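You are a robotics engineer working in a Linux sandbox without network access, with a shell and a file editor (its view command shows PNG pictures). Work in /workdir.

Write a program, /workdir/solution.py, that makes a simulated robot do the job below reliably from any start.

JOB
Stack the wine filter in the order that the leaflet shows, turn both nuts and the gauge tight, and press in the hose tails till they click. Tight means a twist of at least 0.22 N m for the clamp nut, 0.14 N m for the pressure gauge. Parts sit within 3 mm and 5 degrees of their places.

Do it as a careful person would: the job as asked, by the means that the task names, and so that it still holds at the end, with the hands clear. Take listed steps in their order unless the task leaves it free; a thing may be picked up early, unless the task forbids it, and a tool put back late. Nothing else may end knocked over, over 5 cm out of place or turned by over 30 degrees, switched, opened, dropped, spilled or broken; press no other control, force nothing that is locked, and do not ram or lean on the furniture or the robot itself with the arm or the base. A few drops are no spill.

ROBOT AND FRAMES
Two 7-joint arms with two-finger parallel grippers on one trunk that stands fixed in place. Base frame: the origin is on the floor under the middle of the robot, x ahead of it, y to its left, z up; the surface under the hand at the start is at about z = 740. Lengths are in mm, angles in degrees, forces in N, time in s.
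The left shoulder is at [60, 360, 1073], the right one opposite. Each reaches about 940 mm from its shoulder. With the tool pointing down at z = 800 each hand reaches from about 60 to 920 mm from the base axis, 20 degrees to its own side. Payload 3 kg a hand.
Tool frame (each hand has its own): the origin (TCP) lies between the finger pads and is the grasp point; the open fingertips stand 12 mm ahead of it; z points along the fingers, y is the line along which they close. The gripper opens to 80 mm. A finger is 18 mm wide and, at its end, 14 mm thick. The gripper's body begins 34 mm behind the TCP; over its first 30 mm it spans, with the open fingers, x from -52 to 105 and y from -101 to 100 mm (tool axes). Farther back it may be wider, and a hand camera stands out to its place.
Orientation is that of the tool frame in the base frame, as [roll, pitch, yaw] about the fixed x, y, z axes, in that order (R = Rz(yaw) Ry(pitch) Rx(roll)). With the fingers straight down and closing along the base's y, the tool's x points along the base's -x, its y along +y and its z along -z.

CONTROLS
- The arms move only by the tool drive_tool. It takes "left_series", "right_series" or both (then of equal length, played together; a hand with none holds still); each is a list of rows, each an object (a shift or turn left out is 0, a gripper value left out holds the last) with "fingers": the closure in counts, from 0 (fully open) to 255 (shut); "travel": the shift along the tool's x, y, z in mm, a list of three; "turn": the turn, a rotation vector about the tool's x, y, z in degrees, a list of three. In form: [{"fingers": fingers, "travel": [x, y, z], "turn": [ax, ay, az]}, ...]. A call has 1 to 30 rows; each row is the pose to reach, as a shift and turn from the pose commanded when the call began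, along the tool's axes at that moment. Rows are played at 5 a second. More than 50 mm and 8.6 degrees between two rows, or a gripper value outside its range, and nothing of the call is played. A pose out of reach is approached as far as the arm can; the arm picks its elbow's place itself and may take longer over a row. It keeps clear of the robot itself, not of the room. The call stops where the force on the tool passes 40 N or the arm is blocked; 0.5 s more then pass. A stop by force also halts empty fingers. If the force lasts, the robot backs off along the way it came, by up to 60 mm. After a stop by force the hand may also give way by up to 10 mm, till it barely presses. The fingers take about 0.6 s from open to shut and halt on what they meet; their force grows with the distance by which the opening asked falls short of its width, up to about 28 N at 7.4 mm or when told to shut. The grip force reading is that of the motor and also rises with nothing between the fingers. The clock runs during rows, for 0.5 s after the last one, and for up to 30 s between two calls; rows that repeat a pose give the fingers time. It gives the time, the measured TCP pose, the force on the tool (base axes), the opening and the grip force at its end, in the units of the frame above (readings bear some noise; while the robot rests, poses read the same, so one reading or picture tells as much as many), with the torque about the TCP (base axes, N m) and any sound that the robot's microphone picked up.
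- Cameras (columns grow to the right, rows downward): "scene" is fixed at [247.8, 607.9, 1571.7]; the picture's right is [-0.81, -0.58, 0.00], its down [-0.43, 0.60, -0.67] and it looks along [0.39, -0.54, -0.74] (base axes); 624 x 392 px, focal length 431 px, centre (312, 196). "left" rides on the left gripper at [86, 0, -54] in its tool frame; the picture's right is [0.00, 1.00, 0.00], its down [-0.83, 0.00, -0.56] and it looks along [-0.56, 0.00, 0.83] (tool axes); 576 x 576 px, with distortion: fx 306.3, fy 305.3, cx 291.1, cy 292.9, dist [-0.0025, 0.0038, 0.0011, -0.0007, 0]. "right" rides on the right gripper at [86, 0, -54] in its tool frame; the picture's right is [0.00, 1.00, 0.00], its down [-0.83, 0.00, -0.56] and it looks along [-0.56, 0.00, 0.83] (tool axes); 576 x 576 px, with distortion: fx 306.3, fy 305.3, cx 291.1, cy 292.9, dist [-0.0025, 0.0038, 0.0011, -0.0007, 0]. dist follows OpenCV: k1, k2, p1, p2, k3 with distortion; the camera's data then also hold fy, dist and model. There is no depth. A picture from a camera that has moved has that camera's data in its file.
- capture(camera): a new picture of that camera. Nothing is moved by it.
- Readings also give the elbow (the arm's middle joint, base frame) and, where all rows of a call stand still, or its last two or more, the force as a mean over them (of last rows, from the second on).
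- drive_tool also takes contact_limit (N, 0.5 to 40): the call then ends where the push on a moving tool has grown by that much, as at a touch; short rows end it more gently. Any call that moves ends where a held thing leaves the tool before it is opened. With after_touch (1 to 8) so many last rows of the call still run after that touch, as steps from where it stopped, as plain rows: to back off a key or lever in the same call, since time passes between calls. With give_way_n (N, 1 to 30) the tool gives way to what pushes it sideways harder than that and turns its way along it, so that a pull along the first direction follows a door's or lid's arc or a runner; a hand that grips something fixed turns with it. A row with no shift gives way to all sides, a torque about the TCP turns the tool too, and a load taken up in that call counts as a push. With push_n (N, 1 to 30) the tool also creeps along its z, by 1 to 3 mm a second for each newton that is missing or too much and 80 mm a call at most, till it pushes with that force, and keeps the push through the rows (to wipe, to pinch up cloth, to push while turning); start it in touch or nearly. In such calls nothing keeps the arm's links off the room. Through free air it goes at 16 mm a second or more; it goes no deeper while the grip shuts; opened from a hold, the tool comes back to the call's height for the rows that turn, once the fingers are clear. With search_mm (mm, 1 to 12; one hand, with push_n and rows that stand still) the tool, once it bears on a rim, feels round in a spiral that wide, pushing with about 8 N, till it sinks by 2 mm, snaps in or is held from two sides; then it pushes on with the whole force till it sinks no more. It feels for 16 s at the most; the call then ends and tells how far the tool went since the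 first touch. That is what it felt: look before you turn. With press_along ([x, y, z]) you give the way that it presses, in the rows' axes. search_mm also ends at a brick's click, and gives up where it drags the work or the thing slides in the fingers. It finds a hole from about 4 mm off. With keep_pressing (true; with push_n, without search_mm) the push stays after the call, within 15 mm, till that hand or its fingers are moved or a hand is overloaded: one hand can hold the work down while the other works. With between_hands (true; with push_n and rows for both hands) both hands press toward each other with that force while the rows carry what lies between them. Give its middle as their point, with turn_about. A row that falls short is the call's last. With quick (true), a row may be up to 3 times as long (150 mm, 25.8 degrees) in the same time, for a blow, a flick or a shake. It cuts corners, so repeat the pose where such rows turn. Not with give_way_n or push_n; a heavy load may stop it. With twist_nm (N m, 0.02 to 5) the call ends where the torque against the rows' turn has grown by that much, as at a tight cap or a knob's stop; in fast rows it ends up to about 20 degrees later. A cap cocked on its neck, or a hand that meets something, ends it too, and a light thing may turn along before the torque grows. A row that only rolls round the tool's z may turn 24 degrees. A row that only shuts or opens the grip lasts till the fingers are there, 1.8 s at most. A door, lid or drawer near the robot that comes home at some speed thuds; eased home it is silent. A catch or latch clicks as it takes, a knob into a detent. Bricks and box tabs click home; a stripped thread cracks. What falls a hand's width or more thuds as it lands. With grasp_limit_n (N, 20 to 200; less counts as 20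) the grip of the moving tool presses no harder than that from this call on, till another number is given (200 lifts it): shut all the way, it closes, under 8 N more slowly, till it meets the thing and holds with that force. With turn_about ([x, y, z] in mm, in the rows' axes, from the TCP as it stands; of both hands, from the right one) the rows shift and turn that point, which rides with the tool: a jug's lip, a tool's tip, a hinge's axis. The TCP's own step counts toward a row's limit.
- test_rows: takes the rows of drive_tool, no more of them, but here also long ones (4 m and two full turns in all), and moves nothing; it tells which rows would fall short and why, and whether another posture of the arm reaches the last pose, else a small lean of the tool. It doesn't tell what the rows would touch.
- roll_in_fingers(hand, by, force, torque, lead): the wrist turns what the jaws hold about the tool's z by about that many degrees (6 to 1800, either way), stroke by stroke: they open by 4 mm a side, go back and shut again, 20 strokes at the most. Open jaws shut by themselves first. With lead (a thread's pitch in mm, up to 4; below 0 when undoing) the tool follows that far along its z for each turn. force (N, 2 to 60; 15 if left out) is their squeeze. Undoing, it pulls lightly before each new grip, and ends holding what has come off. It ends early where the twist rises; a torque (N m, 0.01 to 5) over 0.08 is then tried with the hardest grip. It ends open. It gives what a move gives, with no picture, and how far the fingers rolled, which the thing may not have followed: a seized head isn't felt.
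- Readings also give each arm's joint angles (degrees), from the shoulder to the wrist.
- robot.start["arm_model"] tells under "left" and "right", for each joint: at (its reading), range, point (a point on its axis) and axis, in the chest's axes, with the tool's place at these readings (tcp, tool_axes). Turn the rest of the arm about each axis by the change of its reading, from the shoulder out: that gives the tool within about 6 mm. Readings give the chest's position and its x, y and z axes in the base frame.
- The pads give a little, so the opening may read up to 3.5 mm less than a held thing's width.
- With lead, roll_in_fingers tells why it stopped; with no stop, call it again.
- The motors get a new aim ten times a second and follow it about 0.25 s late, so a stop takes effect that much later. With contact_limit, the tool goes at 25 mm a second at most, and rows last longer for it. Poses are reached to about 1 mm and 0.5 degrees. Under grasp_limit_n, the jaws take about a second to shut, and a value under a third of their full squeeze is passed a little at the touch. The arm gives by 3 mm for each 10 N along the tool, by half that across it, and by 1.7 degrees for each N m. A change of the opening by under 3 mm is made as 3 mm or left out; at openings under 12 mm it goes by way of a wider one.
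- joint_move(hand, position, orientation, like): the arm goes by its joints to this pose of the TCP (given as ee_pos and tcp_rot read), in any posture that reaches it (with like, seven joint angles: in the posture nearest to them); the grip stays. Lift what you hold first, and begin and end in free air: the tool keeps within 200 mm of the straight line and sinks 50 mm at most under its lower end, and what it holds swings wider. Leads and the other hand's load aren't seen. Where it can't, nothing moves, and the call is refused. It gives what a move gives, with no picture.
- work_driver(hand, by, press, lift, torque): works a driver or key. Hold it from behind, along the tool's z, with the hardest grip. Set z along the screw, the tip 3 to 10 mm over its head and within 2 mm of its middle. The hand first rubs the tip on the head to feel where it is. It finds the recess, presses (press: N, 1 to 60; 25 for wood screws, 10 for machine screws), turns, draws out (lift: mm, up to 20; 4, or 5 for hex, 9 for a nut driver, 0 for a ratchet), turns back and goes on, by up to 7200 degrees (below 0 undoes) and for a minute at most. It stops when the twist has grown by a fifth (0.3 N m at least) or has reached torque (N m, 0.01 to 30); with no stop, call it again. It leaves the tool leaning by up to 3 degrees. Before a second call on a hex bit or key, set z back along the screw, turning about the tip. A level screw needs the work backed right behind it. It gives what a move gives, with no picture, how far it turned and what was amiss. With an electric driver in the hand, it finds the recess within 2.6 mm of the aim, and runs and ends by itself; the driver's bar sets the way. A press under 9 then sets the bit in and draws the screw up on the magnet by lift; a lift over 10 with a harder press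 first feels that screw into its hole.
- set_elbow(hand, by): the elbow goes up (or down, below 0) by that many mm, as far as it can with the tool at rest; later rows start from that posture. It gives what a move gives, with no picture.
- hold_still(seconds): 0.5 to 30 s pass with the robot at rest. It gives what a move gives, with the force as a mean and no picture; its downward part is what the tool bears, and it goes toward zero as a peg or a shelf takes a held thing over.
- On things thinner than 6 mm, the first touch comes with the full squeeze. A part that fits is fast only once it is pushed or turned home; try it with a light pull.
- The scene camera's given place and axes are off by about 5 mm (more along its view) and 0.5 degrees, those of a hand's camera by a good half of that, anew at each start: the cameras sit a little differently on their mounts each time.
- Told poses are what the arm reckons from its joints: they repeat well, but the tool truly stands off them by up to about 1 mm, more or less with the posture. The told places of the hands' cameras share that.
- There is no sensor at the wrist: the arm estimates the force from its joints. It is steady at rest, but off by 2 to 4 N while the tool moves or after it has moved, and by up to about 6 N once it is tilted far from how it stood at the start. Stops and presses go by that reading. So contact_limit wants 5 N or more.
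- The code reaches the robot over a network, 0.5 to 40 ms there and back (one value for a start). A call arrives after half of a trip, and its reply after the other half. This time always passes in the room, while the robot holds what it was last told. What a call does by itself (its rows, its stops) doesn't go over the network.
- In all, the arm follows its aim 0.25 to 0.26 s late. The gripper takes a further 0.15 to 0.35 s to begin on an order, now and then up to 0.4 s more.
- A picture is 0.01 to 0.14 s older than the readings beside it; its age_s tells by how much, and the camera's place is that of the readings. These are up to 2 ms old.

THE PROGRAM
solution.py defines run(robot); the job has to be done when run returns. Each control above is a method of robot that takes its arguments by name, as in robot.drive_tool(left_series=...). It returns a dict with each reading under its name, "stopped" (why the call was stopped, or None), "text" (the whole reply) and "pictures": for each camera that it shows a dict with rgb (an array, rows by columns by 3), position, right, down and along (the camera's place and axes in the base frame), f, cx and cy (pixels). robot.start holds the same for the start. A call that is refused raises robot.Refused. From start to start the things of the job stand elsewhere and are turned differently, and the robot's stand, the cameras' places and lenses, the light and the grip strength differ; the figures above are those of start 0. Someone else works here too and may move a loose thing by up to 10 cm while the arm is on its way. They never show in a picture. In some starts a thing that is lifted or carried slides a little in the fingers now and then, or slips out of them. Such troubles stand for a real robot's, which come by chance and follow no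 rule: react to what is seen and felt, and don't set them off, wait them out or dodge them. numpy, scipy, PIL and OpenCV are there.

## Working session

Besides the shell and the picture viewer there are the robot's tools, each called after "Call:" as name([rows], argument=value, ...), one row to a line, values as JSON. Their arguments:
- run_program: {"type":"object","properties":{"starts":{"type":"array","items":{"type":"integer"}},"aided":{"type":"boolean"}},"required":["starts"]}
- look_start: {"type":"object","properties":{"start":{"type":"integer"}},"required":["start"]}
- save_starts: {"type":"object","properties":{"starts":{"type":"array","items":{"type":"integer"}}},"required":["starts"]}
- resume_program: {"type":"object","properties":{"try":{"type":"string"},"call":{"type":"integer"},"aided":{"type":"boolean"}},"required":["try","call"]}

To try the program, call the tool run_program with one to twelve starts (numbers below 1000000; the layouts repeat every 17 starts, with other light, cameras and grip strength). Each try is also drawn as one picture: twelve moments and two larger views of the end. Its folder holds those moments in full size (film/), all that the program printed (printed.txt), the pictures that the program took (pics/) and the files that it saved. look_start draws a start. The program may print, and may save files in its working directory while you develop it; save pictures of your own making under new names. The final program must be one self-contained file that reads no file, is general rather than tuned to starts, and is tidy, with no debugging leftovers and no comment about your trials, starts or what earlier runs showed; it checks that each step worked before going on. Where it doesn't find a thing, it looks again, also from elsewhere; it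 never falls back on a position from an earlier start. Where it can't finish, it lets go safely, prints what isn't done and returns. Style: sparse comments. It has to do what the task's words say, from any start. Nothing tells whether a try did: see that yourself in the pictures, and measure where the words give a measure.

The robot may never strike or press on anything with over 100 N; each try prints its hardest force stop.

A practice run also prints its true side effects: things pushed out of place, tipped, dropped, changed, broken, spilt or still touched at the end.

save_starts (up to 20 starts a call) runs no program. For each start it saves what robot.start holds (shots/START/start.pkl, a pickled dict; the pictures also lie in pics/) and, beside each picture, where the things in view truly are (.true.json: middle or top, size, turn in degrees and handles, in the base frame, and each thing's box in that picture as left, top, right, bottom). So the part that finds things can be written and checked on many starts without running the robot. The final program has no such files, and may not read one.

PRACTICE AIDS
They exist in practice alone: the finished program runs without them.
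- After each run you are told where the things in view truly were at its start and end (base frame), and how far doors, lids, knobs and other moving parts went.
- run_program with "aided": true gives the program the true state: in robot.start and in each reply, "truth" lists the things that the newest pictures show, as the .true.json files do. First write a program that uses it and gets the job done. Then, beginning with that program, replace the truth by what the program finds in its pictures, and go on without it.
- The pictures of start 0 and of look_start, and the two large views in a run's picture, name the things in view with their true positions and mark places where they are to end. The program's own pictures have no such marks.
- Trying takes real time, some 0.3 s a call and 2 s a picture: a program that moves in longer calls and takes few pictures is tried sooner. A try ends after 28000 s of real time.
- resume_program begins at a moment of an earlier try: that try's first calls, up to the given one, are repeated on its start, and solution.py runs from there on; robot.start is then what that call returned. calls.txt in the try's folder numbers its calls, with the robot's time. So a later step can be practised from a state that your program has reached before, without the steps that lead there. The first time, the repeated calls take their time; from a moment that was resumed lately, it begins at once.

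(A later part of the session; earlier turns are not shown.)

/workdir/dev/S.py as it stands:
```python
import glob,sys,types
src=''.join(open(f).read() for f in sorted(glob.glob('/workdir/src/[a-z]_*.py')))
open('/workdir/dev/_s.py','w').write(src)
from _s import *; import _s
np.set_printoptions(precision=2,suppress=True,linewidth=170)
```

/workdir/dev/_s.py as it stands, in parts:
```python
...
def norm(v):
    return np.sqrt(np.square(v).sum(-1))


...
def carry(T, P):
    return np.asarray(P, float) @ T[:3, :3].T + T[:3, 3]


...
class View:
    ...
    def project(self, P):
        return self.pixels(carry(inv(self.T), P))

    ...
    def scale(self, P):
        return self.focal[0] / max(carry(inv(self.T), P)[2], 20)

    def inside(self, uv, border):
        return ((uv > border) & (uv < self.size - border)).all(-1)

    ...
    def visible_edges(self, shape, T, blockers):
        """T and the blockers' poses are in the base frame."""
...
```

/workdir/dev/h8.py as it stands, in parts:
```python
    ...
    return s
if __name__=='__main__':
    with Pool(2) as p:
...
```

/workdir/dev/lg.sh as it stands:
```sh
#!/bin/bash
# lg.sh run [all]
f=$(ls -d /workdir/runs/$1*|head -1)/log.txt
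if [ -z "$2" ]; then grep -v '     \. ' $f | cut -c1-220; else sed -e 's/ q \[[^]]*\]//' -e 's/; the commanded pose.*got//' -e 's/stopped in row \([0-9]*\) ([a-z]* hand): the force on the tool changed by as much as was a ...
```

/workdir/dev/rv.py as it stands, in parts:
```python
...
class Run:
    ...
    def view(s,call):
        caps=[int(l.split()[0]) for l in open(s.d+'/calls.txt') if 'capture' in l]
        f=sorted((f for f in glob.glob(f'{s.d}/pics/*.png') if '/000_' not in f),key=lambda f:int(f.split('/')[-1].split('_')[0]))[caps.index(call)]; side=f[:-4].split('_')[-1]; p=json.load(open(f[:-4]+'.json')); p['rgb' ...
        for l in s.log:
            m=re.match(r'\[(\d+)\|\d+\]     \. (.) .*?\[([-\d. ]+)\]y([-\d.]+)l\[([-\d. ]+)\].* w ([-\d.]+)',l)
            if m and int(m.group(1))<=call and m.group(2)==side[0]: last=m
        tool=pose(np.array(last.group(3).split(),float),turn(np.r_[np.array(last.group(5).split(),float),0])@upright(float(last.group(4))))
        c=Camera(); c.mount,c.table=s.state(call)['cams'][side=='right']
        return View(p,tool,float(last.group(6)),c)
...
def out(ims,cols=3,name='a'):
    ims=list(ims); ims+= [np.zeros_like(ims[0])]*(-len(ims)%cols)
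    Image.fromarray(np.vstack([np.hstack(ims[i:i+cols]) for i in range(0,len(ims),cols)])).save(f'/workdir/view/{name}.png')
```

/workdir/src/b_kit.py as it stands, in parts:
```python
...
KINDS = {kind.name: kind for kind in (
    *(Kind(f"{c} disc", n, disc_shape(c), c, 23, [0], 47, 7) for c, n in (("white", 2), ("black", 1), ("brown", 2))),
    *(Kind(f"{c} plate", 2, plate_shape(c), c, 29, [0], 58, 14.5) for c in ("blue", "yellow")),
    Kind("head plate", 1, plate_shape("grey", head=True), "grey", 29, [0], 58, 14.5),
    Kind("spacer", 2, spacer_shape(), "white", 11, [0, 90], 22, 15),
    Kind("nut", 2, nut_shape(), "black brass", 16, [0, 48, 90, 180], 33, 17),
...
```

Call:
run_program(starts=[214,215,216,217,218,219,220,221,222,223])

```text
start 214: the program ran to its end; ended at 864 s after 549 calls; force stops 0; side effects: filter plate3 was dropped, not set down; filter plate4 was dropped, not set down; filter plate2 was dropped, not set down; picture: runs/032_start214/film.png
truly, at the start (base frame, mm): white filter disc middle [551.0, -335.0, 759.0], turned -90.0 degrees; blue filter plate middle [800.0, 367.0, 747.0], turned 154.0 degrees; white filter disc middle [617.0, -299.0, 759.0], turned -89.0 degrees; yellow filter plate middle [767.0, 132.0, 747.0], turned 111.0 degrees; black filter disc middle [551.0, -405.0, 759.0], turned -90.0 degrees; blue filter plate middle [484.0, 271.0, 747.0], turned 116.0 degrees; brown filter disc middle [547.0, -264.0, 759.0], turned -87.0 degrees; yellow filter plate middle [559.0, 492.0, 747.0], turned -36.0 degrees; brown filter disc middle [616.0, -377.0, 759.0], turned -92.0 degrees; head plate middle [416.0, -77.0, 753.0], turned 107.0 degrees; spacer middle [800.0, -407.0, 748.0], turned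 -78.0 degrees; spacer middle [708.0, -391.0, 753.0], turned 19.0 degrees; clamp nut middle [784.0, -511.0, 750.0], turned -79.0 degrees; clamp nut middle [455.0, -446.0, 750.0], turned -178.0 degrees; pressure gauge middle [656.0, -154.0, 759.0], turned 5.0 degrees; red hose tail middle [557.0, -171.0, 751.0], turned 31.0 degrees
truly, at the end (base frame, mm): blue filter plate middle [613.0, 0.0, 779.0], turned 90.0 degrees; yellow filter plate middle [701.0, 58.0, 747.0], turned 92.0 degrees; blue filter plate middle [613.0, 0.0, 809.0], turned 90.0 degrees; brown filter disc middle [547.0, -264.0, 759.0], turned -87.0 degrees; yellow filter plate middle [613.0, 0.0, 794.0], turned -90.0 degrees; brown filter disc middle [613.0, 0.0, 814.0], turned -122.0 degrees; head plate middle [416.0, -77.0, 753.0], turned 107.0 degrees; spacer middle [800.0, -407.0, 748.0], turned -78.0 degrees; spacer middle [708.0, -391.0, 753.0], turned 19.0 degrees; clamp nut middle [784.0, -511.0, 750.0], turned -79.0 degrees; clamp nut middle [455.0, -446.0, 750.0], turned -178.0 degrees; pressure gauge middle [656.0, -154.0, 759.0], turned 5.0 degrees; red hose tail middle [556.0, -169.0, 751.0], turned 121.0 degrees; green hose tail middle [641.0, -472.0, 751.0], turned -56.0 degrees
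Setback: test drop of the blue plate.
Setback: test drop of the white disc.
Setback: the white disc can't be put on in this grip.
Setback: test drop of the yellow plate.
Setback: test drop of the blue plate.
Setback: the right arm was stopped: stopped in row 4 (right hand): the held thing left the tool; the commanded pose is now the measured one.
Setback: test drop of the yellow plate.
Setback: there is no way to get at the yellow plate.
Setback: there is no way to get at the yellow plate.
Setback: there is no way to get at the yellow plate.
Setback: there is no way to get at the yellow plate.
Setback: there is no way to get at the yellow plate.
Setback: there is no way to get at the yellow plate.
Setback: there is no way to get at the yellow plate.
Setback: there is no way to get at the yellow plate.
Setback: there is no way to get at the yellow plate.
Setback: there is no way to get at the yellow plate.
Setback: there is no way to get at the yellow plate.
Giving up: there were too many setbacks.

Not done: yellow plate, brown disc, head plate

start 215: the program ran to its end; ended at 671 s after 468 calls; force stops 0; side effects: none; picture: runs/032_start215/film.png
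truly, at the start (base frame, mm): white filter disc middle [551.0, -185.0, 759.0], turned -90.0 degrees; blue filter plate middle [824.0, 492.0, 747.0], turned 1.0 degrees; white filter disc middle [614.0, -150.0, 759.0], turned -90.0 degrees; yellow filter plate middle [727.0, 299.0, 747.0], turned -179.0 degrees; black filter disc middle [551.0, -255.0, 759.0], turned -90.0 degrees; blue filter plate middle [538.0, 439.0, 747.0], turned -1.0 degrees; brown filter disc middle [549.0, -115.0, 759.0], turned -89.0 degrees; yellow filter plate middle [574.0, 667.0, 747.0], turned -70.0 degrees; brown filter disc middle [614.0, -220.0, 759.0], turned -90.0 degrees; head plate middle [381.0, 12.0, 753.0], turned -94.0 degrees; spacer middle [810.0, -354.0, 748.0], turned 47.0 degrees; spacer middle [521.0, -24.0, 748.0], turned 31.0 degrees; clamp nut middle [890.0, -171.0, 750.0], turned -53.0 degrees; clamp nut middle [826.0, -279.0, 750.0], turned -26.0 degrees; pressure gauge middle [547.0, -345.0, 759.0], turned 69.0 degrees; red hose tail middle [632.0, -351.0, 751.0], turned -78.0 degrees
truly, at the end (base frame, mm): blue filter plate middle [612.0, 150.0, 779.0], turned -90.0 degrees; blue filter plate middle [612.0, 150.0, 809.0], turned 90.0 degrees; yellow filter plate middle [613.0, 150.0, 824.0], turned -90.0 degrees; brown filter disc middle [613.0, 149.0, 829.0], turned -75.0 degrees; head plate middle [613.0, 150.0, 845.0], turned -90.0 degrees; spacer middle [810.0, -354.0, 748.0], turned 47.0 degrees; spacer middle [521.0, -24.0, 748.0], turned 31.0 degrees; clamp nut middle [890.0, -171.0, 750.0], turned -53.0 degrees; clamp nut middle [826.0, -279.0, 750.0], turned -26.0 degrees; pressure gauge middle [547.0, -345.0, 759.0], turned 69.0 degrees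; red hose tail middle [632.0, -351.0, 751.0], turned -78.0 degrees; green hose tail middle [706.0, 110.0, 751.0], turned -35.0 degrees
Setback: test drop of the white disc.
Setback: test drop of the yellow plate.
Setback: test drop of the blue plate.
Setback: the blue plate has moved.
Setback: test drop of the brown disc.
Setback: test drop of the head plate.
The filter is assembled.

start 216: the program ran to its end; ended at 823 s after 435 calls; force stops 0; side effects: none; picture: runs/032_start216/film.png
truly, at the start (base frame, mm): white filter disc middle [551.0, -235.0, 759.0], turned -90.0 degrees; blue filter plate middle [790.0, 528.0, 747.0], turned -150.0 degrees; white filter disc middle [616.0, -203.0, 759.0], turned -88.0 degrees; yellow filter plate middle [729.0, 212.0, 747.0], turned -94.0 degrees; black filter disc middle [548.0, -301.0, 759.0], turned -91.0 degrees; blue filter plate middle [591.0, 328.0, 747.0], turned -57.0 degrees; brown filter disc middle [544.0, -157.0, 759.0], turned -87.0 degrees; yellow filter plate middle [520.0, 567.0, 747.0], turned 55.0 degrees; brown filter disc middle [620.0, -272.0, 759.0], turned -87.0 degrees; head plate middle [417.0, -148.0, 753.0], turned -69.0 degrees; spacer middle [748.0, -396.0, 748.0], turned 118.0 degrees; spacer middle [566.0, -58.0, 748.0], turned 156.0 degrees; clamp nut middle [903.0, -246.0, 750.0], turned 168.0 degrees; clamp nut middle [838.0, -254.0, 750.0], turned 165.0 degrees; pressure gauge middle [613.0, -407.0, 759.0], turned -86.0 degrees; red hose tail middle [472.0, -361.0, 751.0], turned 174.0 degrees
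truly, at the end (base frame, mm): blue filter plate middle [711.0, 359.0, 769.0], turned -123.0 degrees; yellow filter plate middle [729.0, 212.0, 747.0], turned -94.0 degrees; black filter disc middle [613.0, 100.0, 799.0], turned -15.0 degrees; blue filter plate middle [613.0, 100.0, 779.0], turned -90.0 degrees; brown filter disc middle [544.0, -157.0, 759.0], turned -87.0 degrees; yellow filter plate middle [613.0, 100.0, 794.0], turned -90.0 degrees; brown filter disc middle [620.0, -272.0, 759.0], turned -87.0 degrees; head plate middle [417.0, -148.0, 753.0], turned -69.0 degrees; spacer middle [748.0, -396.0, 748.0], turned 118.0 degrees; spacer middle [566.0, -58.0, 748.0], turned 156.0 degrees; clamp nut middle [903.0, -246.0, 750.0], turned 168.0 degrees; clamp nut middle [838.0, -254.0, 750.0], turned 165.0 degrees; pressure gauge middle [613.0, -407.0, 759.0], turned -86.0 degrees; red hose tail middle [472.0, -361.0, 751.0], turned 174.0 degrees; green hose tail middle [755.0, -113.0, 751.0], turned -32.0 degrees
Setback: test drop of the white disc.
Setback: test drop of the blue plate.
Setback: test drop of the yellow plate.
Giving up: the blue plate is nowhere to be seen.

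Not done: blue plate, brown disc, yellow plate, brown disc, head plate

start 217: the program ran to its end; ended at 585 s after 373 calls; force stops 0; side effects: none; picture: runs/032_start217/film.png
truly, at the start (base frame, mm): white filter disc middle [551.0, -235.0, 759.0], turned -90.0 degrees; blue filter plate middle [658.0, 429.0, 747.0], turned -1.0 degrees; white filter disc middle [622.0, -196.0, 759.0], turned -95.0 degrees; yellow filter plate middle [597.0, 265.0, 747.0], turned -7.0 degrees; black filter disc middle [551.0, -305.0, 759.0], turned -90.0 degrees; blue filter plate middle [613.0, 351.0, 747.0], turned 2.0 degrees; brown filter disc middle [549.0, -172.0, 759.0], turned -90.0 degrees; yellow filter plate middle [543.0, 562.0, 747.0], turned 148.0 degrees; brown filter disc middle [614.0, -270.0, 759.0], turned -90.0 degrees; head plate middle [557.0, -58.0, 753.0], turned 3.0 degrees; spacer middle [650.0, -347.0, 751.0], turned -112.0 degrees; spacer middle [458.0, -215.0, 748.0], turned -90.0 degrees; clamp nut middle [430.0, -67.0, 750.0], turned 157.0 degrees; clamp nut middle [591.0, -447.0, 750.0], turned -5.0 degrees; pressure gauge middle [828.0, -345.0, 759.0], turned 55.0 degrees; red hose tail middle [816.0, -82.0, 751.0], turned -27.0 degrees
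truly, at the end (base frame, mm): blue filter plate middle [613.0, 100.0, 779.0], turned -90.0 degrees; yellow filter plate middle [597.0, 265.0, 747.0], turned -7.0 degrees; black filter disc middle [613.0, 100.0, 799.0], turned -56.0 degrees; blue filter plate middle [614.0, 322.0, 747.0], turned -11.0 degrees; brown filter disc middle [549.0, -172.0, 759.0], turned -90.0 degrees; yellow filter plate middle [613.0, 100.0, 794.0], turned 90.0 degrees; brown filter disc middle [614.0, -270.0, 759.0], turned -90.0 degrees; head plate middle [557.0, -58.0, 753.0], turned 3.0 degrees; spacer middle [650.0, -347.0, 751.0], turned -112.0 degrees; spacer middle [458.0, -215.0, 748.0], turned -90.0 degrees; clamp nut middle [430.0, -67.0, 750.0], turned 157.0 degrees; clamp nut middle [591.0, -447.0, 750.0], turned -5.0 degrees; pressure gauge middle [828.0, -345.0, 759.0], turned 55.0 degrees; red hose tail middle [816.0, -82.0, 751.0], turned -27.0 degrees; green hose tail middle [684.0, -427.0, 751.0], turned 147.0 degrees
Setback: the left arm was stopped: stopped in row 4 (left hand): the held thing left the tool; the commanded pose is now the measured one.
Setback: test drop of the blue plate.
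Setback: something is in the way of the blue plate.
Setback: there is no way to get at the blue plate.
Setback: something is in the way of the blue plate.
Setback: there is no way to get at the blue plate.
Setback: the fingers missed the blue plate.
Setback: there is no way to get at the blue plate.
Setback: there is no way to get at the blue plate.
Setback: there is no way to get at the blue plate.
Setback: there is no way to get at the blue plate.
Setback: there is no way to get at the blue plate.
Setback: there is no way to get at the blue plate.
Giving up: there were too many setbacks.

Not done: blue plate, brown disc, yellow plate, brown disc, head plate

start 218: the program ran to its end; ended at 501 s after 283 calls; force stops 0; side effects: none; picture: runs/032_start218/film.png
truly, at the start (base frame, mm): white filter disc middle [546.0, -130.0, 759.0], turned -95.0 degrees; blue filter plate middle [639.0, 552.0, 747.0], turned -3.0 degrees; white filter disc middle [614.0, -100.0, 759.0], turned -90.0 degrees; yellow filter plate middle [434.0, 191.0, 747.0], turned 100.0 degrees; black filter disc middle [551.0, -205.0, 759.0], turned -90.0 degrees; blue filter plate middle [692.0, 407.0, 747.0], turned -36.0 degrees; brown filter disc middle [551.0, -65.0, 759.0], turned -90.0 degrees; yellow filter plate middle [703.0, 718.0, 747.0], turned 75.0 degrees; brown filter disc middle [614.0, -170.0, 759.0], turned -90.0 degrees; head plate middle [585.0, 46.0, 753.0], turned -4.0 degrees; spacer middle [460.0, 41.0, 748.0], turned 122.0 degrees; spacer middle [378.0, -221.0, 748.0], turned 159.0 degrees; clamp nut middle [759.0, 147.0, 750.0], turned 149.0 degrees; clamp nut middle [655.0, -273.0, 750.0], turned -81.0 degrees; pressure gauge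 middle [758.0, -4.0, 759.0], turned -112.0 degrees; red hose tail middle [697.0, 44.0, 751.0], turned 100.0 degrees
truly, at the end (base frame, mm): blue filter plate middle [613.0, 200.0, 779.0], turned -90.0 degrees; yellow filter plate middle [613.0, 200.0, 794.0], turned 90.0 degrees; black filter disc middle [613.0, 199.0, 799.0], turned 15.0 degrees; blue filter plate middle [654.0, 314.0, 758.0], turned -24.0 degrees; brown filter disc middle [551.0, -65.0, 759.0], turned -90.0 degrees; yellow filter plate middle [666.0, 773.0, 747.0], turned 79.0 degrees; brown filter disc middle [614.0, -170.0, 759.0], turned -90.0 degrees; head plate middle [585.0, 46.0, 753.0], turned -4.0 degrees; spacer middle [460.0, 41.0, 748.0], turned 122.0 degrees; spacer middle [378.0, -221.0, 748.0], turned 159.0 degrees; clamp nut middle [759.0, 147.0, 750.0], turned 149.0 degrees; clamp nut middle [655.0, -273.0, 750.0], turned -81.0 degrees; pressure gauge middle [758.0, -4.0, 759.0], turned -112.0 degrees; red hose tail middle [697.0, 44.0, 751.0], turned 100.0 degrees; green hose tail middle [811.0, -282.0, 751.0], turned -152.0 degrees
Setback: test drop of the blue plate.
Setback: the yellow plate has moved.
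Setback: there is no way to get at the blue plate.
Setback: there is no way to get at the blue plate.
Setback: there is no way to get at the blue plate.
Setback: there is no way to get at the blue plate.
Setback: there is no way to get at the blue plate.
Setback: there is no way to get at the blue plate.
Setback: there is no way to get at the blue plate.
Setback: there is no way to get at the blue plate.
Setback: there is no way to get at the blue plate.
Setback: there is no way to get at the blue plate.
Setback: there is no way to get at the blue plate.
Setback: there is no way to get at the blue plate.
Giving up: there were too many setbacks.

Not done: blue plate, brown disc, yellow plate, brown disc, head plate

start 219: the program ran to its end; ended at 876 s after 622 calls; force stops 0; side effects: none; picture: runs/032_start219/film.png
truly, at the start (base frame, mm): white filter disc middle [551.0, -135.0, 759.0], turned -90.0 degrees; blue filter plate middle [551.0, 538.0, 747.0], turned 0.0 degrees; white filter disc middle [614.0, -100.0, 759.0], turned -90.0 degrees; yellow filter plate middle [414.0, 300.0, 747.0], turned -120.0 degrees; black filter disc middle [551.0, -205.0, 759.0], turned -90.0 degrees; blue filter plate middle [574.0, 391.0, 747.0], turned 31.0 degrees; brown filter disc middle [551.0, -65.0, 759.0], turned -90.0 degrees; yellow filter plate middle [447.0, 673.0, 747.0], turned 112.0 degrees; brown filter disc middle [614.0, -170.0, 759.0], turned -90.0 degrees; head plate middle [621.0, 34.0, 753.0], turned -3.0 degrees; spacer middle [481.0, 132.0, 748.0], turned -61.0 degrees; spacer middle [372.0, 145.0, 748.0], turned 147.0 degrees; clamp nut middle [813.0, -189.0, 750.0], turned -83.0 degrees; clamp nut middle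 [708.0, -299.0, 750.0], turned -122.0 degrees; pressure gauge middle [741.0, 219.0, 759.0], turned 79.0 degrees; red hose tail middle [737.0, 138.0, 751.0], turned -49.0 degrees
truly, at the end (base frame, mm): blue filter plate middle [567.0, 453.0, 747.0], turned 2.0 degrees; yellow filter plate middle [613.0, 200.0, 794.0], turned -90.0 degrees; black filter disc middle [613.0, 200.0, 804.0], turned 32.0 degrees; blue filter plate middle [613.0, 200.0, 779.0], turned -90.0 degrees; brown filter disc middle [551.0, -65.0, 759.0], turned -90.0 degrees; yellow filter plate middle [447.0, 673.0, 747.0], turned 112.0 degrees; brown filter disc middle [614.0, -170.0, 759.0], turned -90.0 degrees; head plate middle [621.0, 34.0, 753.0], turned -3.0 degrees; spacer middle [481.0, 132.0, 748.0], turned -61.0 degrees; spacer middle [372.0, 145.0, 748.0], turned 147.0 degrees; clamp nut middle [813.0, -189.0, 750.0], turned -83.0 degrees; clamp nut middle [708.0, -299.0, 750.0], turned -122.0 degrees; pressure gauge middle [741.0, 219.0, 759.0], turned 79.0 degrees; red hose tail middle [737.0, 138.0, 751.0], turned -49.0 degrees; green hose tail middle [797.0, 14.0, 751.0], turned -170.0 degrees
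Setback: test drop of the blue plate.
Setback: there is no way to get at the blue plate.
Setback: something is in the way of the blue plate.
Setback: there is no way to get at the blue plate.
Setback: something is in the way of the blue plate.
Setback: there is no way to get at the blue plate.
Setback: the fingers met something over the blue plate.
Setback: there is no way to get at the blue plate.
Setback: something is in the way of the blue plate.
Setback: there is no way to get at the blue plate.
Setback: something is in the way of the blue plate.
Setback: test drop of the yellow plate.
Setback: test drop of the black disc.
Setback: the black disc doesn't go home.
Setback: the black disc doesn't go home.
Setback: the black disc doesn't go home.
Setback: the black disc doesn't go home.
Setback: the black disc doesn't go home.
Giving up: too many calls.
^^^^^^^^^^^^^^^^^^^^^^^^^^^^^^^^^^^^^^^^^^^^
  File "solution.py", line 985, in move
    stopped = self.drive(self.path(*goals) + [goals[-1]] * wait, **how)
  File "solution.py", line 969, in drive
    stopped = self.call("drive_tool", **{f"{self.side}_series": rows}, **how)["stopped"]
              ~~~~~~~~~^^^^^^^^^^^^^^^^^^^^^^^^^^^^^^^^^^^^^^^^^^^^^^^^^^^^^^
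  File "solution.py", line 905, in call
    trace(self, control, arguments, reply)  #D
    ~~~~~^^^^^^^^^^^^^^^^^^^^^^^^^^^^^^^^^
  File "solution.py", line 1981, in trace
    if _N['calls'] in (620,): raise RuntimeError("too many calls")
                              ^^^^^^^^^^^^^^^^^^^^^^^^^^^^^^^^^^^^
RuntimeError: too many calls

Not done: black disc, blue plate, brown disc, yellow plate, brown disc, head plate

start 220: the program ran to its end; ended at 588 s after 400 calls; force stops 0; side effects: none; picture: runs/032_start220/film.png
truly, at the start (base frame, mm): white filter disc middle [551.0, -285.0, 759.0], turned -90.0 degrees; blue filter plate middle [651.0, 517.0, 747.0], turned 147.0 degrees; white filter disc middle [618.0, -243.0, 759.0], turned -96.0 degrees; yellow filter plate middle [638.0, 219.0, 747.0], turned -180.0 degrees; black filter disc middle [551.0, -355.0, 759.0], turned -90.0 degrees; blue filter plate middle [677.0, 320.0, 747.0], turned -17.0 degrees; brown filter disc middle [554.0, -209.0, 759.0], turned -89.0 degrees; yellow filter plate middle [517.0, 385.0, 747.0], turned 93.0 degrees; brown filter disc middle [617.0, -326.0, 759.0], turned -87.0 degrees; head plate middle [615.0, -102.0, 753.0], turned 9.0 degrees; spacer middle [699.0, -497.0, 748.0], turned 128.0 degrees; spacer middle [716.0, 126.0, 748.0], turned -102.0 degrees; clamp nut middle [810.0, -162.0, 750.0], turned 149.0 degrees; clamp nut middle [926.0, -219.0, 750.0], turned -91.0 degrees; pressure gauge middle [773.0, -431.0, 759.0], turned 132.0 degrees; red hose tail middle [817.0, -338.0, 751.0], turned 42.0 degrees
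truly, at the end (base frame, mm): blue filter plate middle [613.0, 50.0, 809.0], turned 90.0 degrees; yellow filter plate middle [613.0, 50.0, 794.0], turned 90.0 degrees; blue filter plate middle [613.0, 50.0, 779.0], turned -90.0 degrees; yellow filter plate middle [613.0, 50.0, 824.0], turned 90.0 degrees; head plate middle [614.0, 50.0, 845.0], turned 90.0 degrees; spacer middle [699.0, -497.0, 748.0], turned 128.0 degrees; spacer middle [716.0, 126.0, 748.0], turned -102.0 degrees; clamp nut middle [810.0, -162.0, 750.0], turned 149.0 degrees; clamp nut middle [926.0, -219.0, 750.0], turned -91.0 degrees; pressure gauge middle [773.0, -431.0, 759.0], turned 132.0 degrees; green hose tail middle [368.0, -152.0, 751.0], turned -103.0 degrees
Setback: test drop of the blue plate.
Setback: test drop of the yellow plate.
Setback: test drop of the head plate.
The filter is assembled.

start 221: the program ran to its end; ended at 610 s after 429 calls; force stops 0; side effects: filter plate3 was dropped, not set down; filter plate1 was dropped, not set down; filter plate2 was dropped, not set down; filter plate4 was dropped, not set down; picture: runs/032_start221/film.png
truly, at the start (base frame, mm): white filter disc middle [601.0, -385.0, 759.0], turned -90.0 degrees; blue filter plate middle [548.0, 311.0, 747.0], turned 15.0 degrees; white filter disc middle [664.0, -350.0, 759.0], turned -90.0 degrees; yellow filter plate middle [762.0, 24.0, 747.0], turned -90.0 degrees; black filter disc middle [601.0, -455.0, 759.0], turned -90.0 degrees; blue filter plate middle [542.0, 131.0, 747.0], turned 38.0 degrees; brown filter disc middle [601.0, -315.0, 759.0], turned -90.0 degrees; yellow filter plate middle [731.0, 376.0, 747.0], turned -104.0 degrees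; brown filter disc middle [664.0, -420.0, 759.0], turned -90.0 degrees; head plate middle [796.0, -181.0, 753.0], turned -95.0 degrees; spacer middle [742.0, -420.0, 753.0], turned -162.0 degrees; spacer middle [854.0, -355.0, 748.0], turned 146.0 degrees; clamp nut middle [616.0, -611.0, 750.0], turned 69.0 degrees; clamp nut middle [508.0, -421.0, 750.0], turned -66.0 degrees; pressure gauge middle [746.0, -517.0, 760.0], turned 180.0 degrees; red hose tail middle [520.0, -287.0, 751.0], turned 16.0 degrees
truly, at the end (base frame, mm): blue filter plate middle [663.0, -50.0, 809.0], turned 90.0 degrees; yellow filter plate middle [664.0, -50.0, 824.0], turned 90.0 degrees; blue filter plate middle [663.0, -50.0, 779.0], turned 90.0 degrees; yellow filter plate middle [663.0, -50.0, 794.0], turned -90.0 degrees; head plate middle [663.0, -50.0, 845.0], turned -90.0 degrees; spacer middle [742.0, -420.0, 753.0], turned -162.0 degrees; spacer middle [854.0, -355.0, 748.0], turned 146.0 degrees; clamp nut middle [616.0, -611.0, 750.0], turned 69.0 degrees; clamp nut middle [508.0, -421.0, 750.0], turned -66.0 degrees; pressure gauge middle [746.0, -517.0, 760.0], turned 180.0 degrees; red hose tail middle [520.0, -287.0, 751.0], turned 16.0 degrees; green hose tail middle [859.0, -481.0, 751.0], turned 108.0 degrees
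Setback: test drop of the blue plate.
Setback: test drop of the yellow plate.
Setback: test drop of the blue plate.
Setback: test drop of the yellow plate.
The filter is assembled.

start 222: the program ran to its end; ended at 732 s after 475 calls; force stops 0; side effects: filter plate4 was dropped, not set down; filter plate3 was dropped, not set down; filter plate2 was dropped, not set down; picture: runs/032_start222/film.png
truly, at the start (base frame, mm): white filter disc middle [551.0, -135.0, 759.0], turned -90.0 degrees; blue filter plate middle [405.0, 272.0, 747.0], turned 82.0 degrees; white filter disc middle [614.0, -100.0, 759.0], turned -90.0 degrees; yellow filter plate middle [682.0, 350.0, 747.0], turned -6.0 degrees; black filter disc middle [547.0, -204.0, 759.0], turned -95.0 degrees; blue filter plate middle [693.0, 482.0, 747.0], turned 93.0 degrees; brown filter disc middle [551.0, -69.0, 759.0], turned -89.0 degrees; yellow filter plate middle [493.0, 444.0, 747.0], turned 38.0 degrees; brown filter disc middle [614.0, -170.0, 759.0], turned -90.0 degrees; head plate middle [445.0, 42.0, 753.0], turned -4.0 degrees; spacer middle [716.0, 273.0, 748.0], turned -46.0 degrees; spacer middle [889.0, -91.0, 748.0], turned -2.0 degrees; clamp nut middle [770.0, 127.0, 750.0], turned -85.0 degrees; clamp nut middle [741.0, 25.0, 750.0], turned -103.0 degrees; pressure gauge middle [710.0, 128.0, 759.0], turned -42.0 degrees; red hose tail middle [604.0, -349.0, 751.0], turned -47.0 degrees
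truly, at the end (base frame, mm): blue filter plate middle [613.0, 200.0, 779.0], turned 90.0 degrees; yellow filter plate middle [613.0, 199.0, 824.0], turned -90.0 degrees; blue filter plate middle [613.0, 200.0, 809.0], turned 90.0 degrees; brown filter disc middle [613.0, 200.0, 829.0], turned -14.0 degrees; yellow filter plate middle [612.0, 200.0, 794.0], turned 90.0 degrees; head plate middle [613.0, 199.0, 845.0], turned -90.0 degrees; spacer middle [784.0, 276.0, 748.0], turned 69.0 degrees; spacer middle [889.0, -91.0, 748.0], turned -2.0 degrees; clamp nut middle [770.0, 127.0, 750.0], turned -85.0 degrees; clamp nut middle [741.0, 25.0, 750.0], turned -103.0 degrees; pressure gauge middle [710.0, 128.0, 759.0], turned -42.0 degrees; red hose tail middle [604.0, -349.0, 751.0], turned -47.0 degrees; green hose tail middle [674.0, 19.0, 751.0], turned 173.0 degrees
Setback: test drop of the blue plate.
Setback: the yellow plate has moved.
Setback: there is no way to get at the yellow plate.
Setback: test drop of the yellow plate.
Setback: the blue plate has moved.
Setback: test drop of the blue plate.
Setback: test drop of the yellow plate.
The filter is assembled.

start 223: the program ran to its end; ended at 436 s after 226 calls; force stops 0; side effects: none; picture: runs/032_start223/film.png
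truly, at the start (base frame, mm): white filter disc middle [601.0, -185.0, 759.0], turned -90.0 degrees; blue filter plate middle [709.0, 541.0, 747.0], turned 162.0 degrees; white filter disc middle [664.0, -150.0, 759.0], turned -90.0 degrees; yellow filter plate middle [783.0, 137.0, 747.0], turned 64.0 degrees; black filter disc middle [601.0, -255.0, 759.0], turned -90.0 degrees; blue filter plate middle [578.0, 340.0, 747.0], turned -158.0 degrees; brown filter disc middle [601.0, -115.0, 759.0], turned -90.0 degrees; yellow filter plate middle [613.0, 692.0, 747.0], turned 172.0 degrees; brown filter disc middle [664.0, -220.0, 759.0], turned -90.0 degrees; head plate middle [597.0, -18.0, 753.0], turned -161.0 degrees; spacer middle [489.0, -251.0, 748.0], turned -34.0 degrees; spacer middle [640.0, -372.0, 748.0], turned 55.0 degrees; clamp nut middle [743.0, -85.0, 755.0], turned 126.0 degrees; clamp nut middle [887.0, -151.0, 750.0], turned -43.0 degrees; pressure gauge middle [883.0, -78.0, 759.0], turned 101.0 degrees; red hose tail middle [778.0, -18.0, 751.0], turned 79.0 degrees
truly, at the end (base frame, mm): white filter disc middle [613.0, -76.0, 752.0], turned -118.0 degrees; blue filter plate middle [663.0, 150.0, 779.0], turned 90.0 degrees; yellow filter plate middle [783.0, 137.0, 747.0], turned 64.0 degrees; black filter disc middle [601.0, -255.0, 759.0], turned -90.0 degrees; blue filter plate middle [578.0, 340.0, 747.0], turned -158.0 degrees; brown filter disc middle [591.0, -100.0, 758.0], turned -117.0 degrees; yellow filter plate middle [613.0, 692.0, 747.0], turned 172.0 degrees; brown filter disc middle [664.0, -220.0, 759.0], turned -90.0 degrees; head plate middle [597.0, -18.0, 753.0], turned -161.0 degrees; spacer middle [489.0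, -251.0, 748.0], turned -34.0 degrees; spacer middle [640.0, -372.0, 748.0], turned 55.0 degrees; clamp nut middle [743.0, -85.0, 755.0], turned 126.0 degrees; clamp nut middle [887.0, -151.0, 750.0], turned -43.0 degrees; pressure gauge middle [883.0, -78.0, 759.0], turned 101.0 degrees; red hose tail middle [778.0, -18.0, 751.0], turned 79.0 degrees; green hose tail middle [668.0, -350.0, 751.0], turned 69.0 degrees
Setback: test drop of the white disc.
Setback: test drop of the blue plate.
Setback: there is no way to get at the white disc.
Setback: there is no way to get at the white disc.
Setback: there is no way to get at the white disc.
Setback: there is no way to get at the white disc.
Setback: there is no way to get at the white disc.
Setback: there is no way to get at the white disc.
Setback: there is no way to get at the white disc.
Setback: there is no way to get at the white disc.
Setback: there is no way to get at the white disc.
Setback: there is no way to get at the white disc.
Setback: there is no way to get at the white disc.
Setback: there is no way to get at the white disc.
Giving up: there were too many setbacks.

Not done: white disc, yellow plate, black disc, blue plate, brown disc, yellow plate, brown disc, head plate
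```

```bash
cd /workdir/dev; cat > cases.py <<'E'
from rv import *
CASES={ '031_start207':('blue plate',(677,275,747),199,217),'031_start208':('black disc',(647,-55,754),171,230),'031_start212':('head plate',(500,131,763),351,460),
 '032_start214':('yellow plate',(701,58,747),None,None),'032_start216':('blue plate',(711,359,769),None,None),'032_start217':('blue plate',(614,322,747),None,None),
 '032_start218':('blue plate',(654,314,758),None,None),'032_start223':('white disc',(613,-76,752),None,None)}
def caps(r): return [int(l.split()[0]) for l in open(r.d+'/calls.txt') if 'capture' in l]
def views_of(name,n=5,far=1e9):
    kind,p,a,b=CASES[name]; r=Run(name); p=np.array(p,float); cs=caps(r)
    cs=[c for c in cs if a<=c<=b] if a else cs[::-1]
    res=[]
    for c in cs:
        v=r.view(c)
        if v.inside(v.project(p),50) and v.project(p)[1]<430 and not any(norm(v.tool[:3,3]-o.tool[:3,3])<15 for _,o in res): res.append((c,v))
        if len(res)==n or (not a and cs.index(c)>60): break
    return r,KINDS[kind],p,res
def zoom(v,p,size=300,span=240,items=(),txt=''):
    uv=v.project(p); s=size/(v.scale(p)*span); M=np.array([[-s,0,size/2+s*uv[0]],[0,-s,size/2+s*uv[1]]]); im=cv2.warpAffine(v.rgb,M,(size,size),flags=cv2.INTER_CUBIC)
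    for sh,T in items:
        for q in v.project(carry(T,v.visible_edges(sh,T,[])[:,:3]))@M[:,:2].T+M[:,2]: cv2.circle(im,(int(q[0]*16),int(q[1]*16)),10,(255,0,255),-1,cv2.LINE_AA,4)
    cv2.putText(im,txt,(4,16),0,0.5,(255,0,0),2); return im
if __name__=='__main__':
    ims=[]
    for name in list(CASES)[3:]:
        r,K,p,vs=views_of(name); row=[zoom(v,p,340,txt=f'{name[-3:]} {c}') for c,v in vs]; ims+=row+[np.zeros((340,340,3),np.uint8)]*(5-len(row))
    out(ims,5)
E
python cases.py; cd ..; for s in 218 219; do dev/lg.sh 032_start$s | grep "DROPPED\|SETB\|sized.* plate\|PLAN.* plate" | cut -c1-130 | head -24; done
```

```text
[80|134] PLAN blue plate 7.10 left [691.43 406.97 754.5 ]y-21.1l[0. 0.] {'width': 58.0, 'lift': 0.0, 'gap': 9.0, 'skew': 0.0, 'sho
[88|145]   sized blue plate [691.68 407.   747.36] slope 0.45 [0.85 0.86]
[95|155] DROPPED blue plate [649.9 297.  954.7]y-20.8l[-11.04  -1.83]
[95|155] SETBACK test drop of the blue plate
[107|175] PLAN blue plate 7.46 left [639.13 551.99 754.5 ]y12.7l[0. 0.] {'width': 58.0, 'lift': 0.0, 'gap': 9.0, 'skew': 0.0, 'sho
[113|181]   sized blue plate [639.08 552.06 747.19] slope 0.32 [0.9  0.89]
[159|239] PLAN yellow plate 9.86 left [703.51 717.47 754.5 ]y-90.2l[0. 0.] {'width': 58.0, 'lift': 0.0, 'gap': 9.0, 'skew': 0.0, '
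[165|246]   sized yellow plate [703.32 717.64 747.24] slope 0.73 [0.92 0.02]
[165|246] SETBACK the yellow plate has moved
[167|248] PLAN yellow plate 10.40 right [433.62 190.79 754.5 ]y84.8l[0. 0.] {'width': 58.0, 'lift': 0.0, 'gap': 9.0, 'skew': 0.0, 
[174|260]   sized yellow plate [433.81 191.33 747.58] slope 0.36 [0.91 0.83]
[216|320] PLAN blue plate inf [655.77 313.99 740.  ]r[  0.     0.   153.98] stopover None
[216|320] SETBACK there is no way to get at the blue plate
[222|329] PLAN blue plate inf [655.26 314.15 740.  ]r[  0.     0.   154.33] stopover None
[222|329] SETBACK there is no way to get at the blue plate
[228|345] PLAN blue plate inf [655.29 314.56 740.  ]r[  0.    0.  154.3] stopover None
[228|345] SETBACK there is no way to get at the blue plate
[234|362] PLAN blue plate inf [655.5  314.31 740.  ]r[  0.     0.   154.25] stopover None
[234|362] SETBACK there is no way to get at the blue plate
[240|378] PLAN blue plate inf [655.25 314.21 740.  ]r[  0.     0.   154.35] stopover None
[240|378] SETBACK there is no way to get at the blue plate
[246|393] PLAN blue plate inf [655.23 314.23 740.  ]r[  0.     0.   154.26] stopover None
[246|393] SETBACK there is no way to get at the blue plate
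[252|409] PLAN blue plate inf [655.28 314.4  740.  ]r[  0.     0.   154.33] stopover None
[82|131] PLAN blue plate 8.85 left [550.86 538.05 754.5 ]y14.9l[0. 0.] {'width': 58.0, 'lift': 0.0, 'gap': 9.0, 'skew': 0.0, 'shor
[88|138]   sized blue plate [550.69 537.3  747.69] slope 0.31 [0.88 0.83]
[95|147] DROPPED blue plate [566.9 451.  955.8]y14.9l[ 4.33 -0.72]
[95|147] SETBACK test drop of the blue plate
[107|166] PLAN blue plate inf [573.86 390.25 740.  ]r[ 0.    0.   31.38] stopover None
[107|166] SETBACK there is no way to get at the blue plate
[114|182] PLAN blue plate 9.19 left [566.35 452.68 754.5 ]y16.6l[0. 0.] {'width': 58.0, 'lift': 0.0, 'gap': 9.0, 'skew': 0.0, 'sho
[118|185] SETBACK something is in the way of the blue plate
[125|194] PLAN blue plate inf [574.01 390.4  740.  ]r[ 0.    0.   31.39] stopover None
[125|194] SETBACK there is no way to get at the blue plate
[132|208] PLAN blue plate 9.19 left [566.38 452.92 754.5 ]y16.6l[0. 0.] {'width': 58.0, 'lift': 0.0, 'gap': 9.0, 'skew': 0.0, 'sho
[136|213] SETBACK something is in the way of the blue plate
[143|223] PLAN blue plate inf [574.21 390.5  740.  ]r[ 0.    0.   31.46] stopover None
[143|223] SETBACK there is no way to get at the blue plate
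[150|234] PLAN blue plate 9.18 left [566.51 453.02 754.5 ]y16.7l[0. 0.] {'width': 58.0, 'lift': 0.0, 'gap': 9.0, 'skew': 0.0, 'sho
[156|240]   sized blue plate [566.15 453.06 747.85] slope 0.36 [0.88 0.83]
[158|243] SETBACK the fingers met something over the blue plate
[172|264] PLAN blue plate inf [573.91 390.56 740.  ]r[ 0.    0.   31.42] stopover None
[172|264] SETBACK there is no way to get at the blue plate
[178|278] PLAN blue plate 10.27 left [566.5  453.07 754.5 ]y-163.4l[0. 0.] {'width': 58.0, 'lift': 0.0, 'gap': 9.0, 'skew': 0.0, '
[182|285] SETBACK something is in the way of the blue plate
[192|304] PLAN blue plate inf [566.09 452.74 740.  ]r[0.   0.   1.53] stopover None
[192|304] SETBACK there is no way to get at the blue plate
[199|318] PLAN blue plate 9.67 left [573.44 390.1  754.5 ]y-133.5l[0. 0.] {'width': 58.0, 'lift': 0.0, 'gap': 9.0, 'skew': 0.0, 's
```

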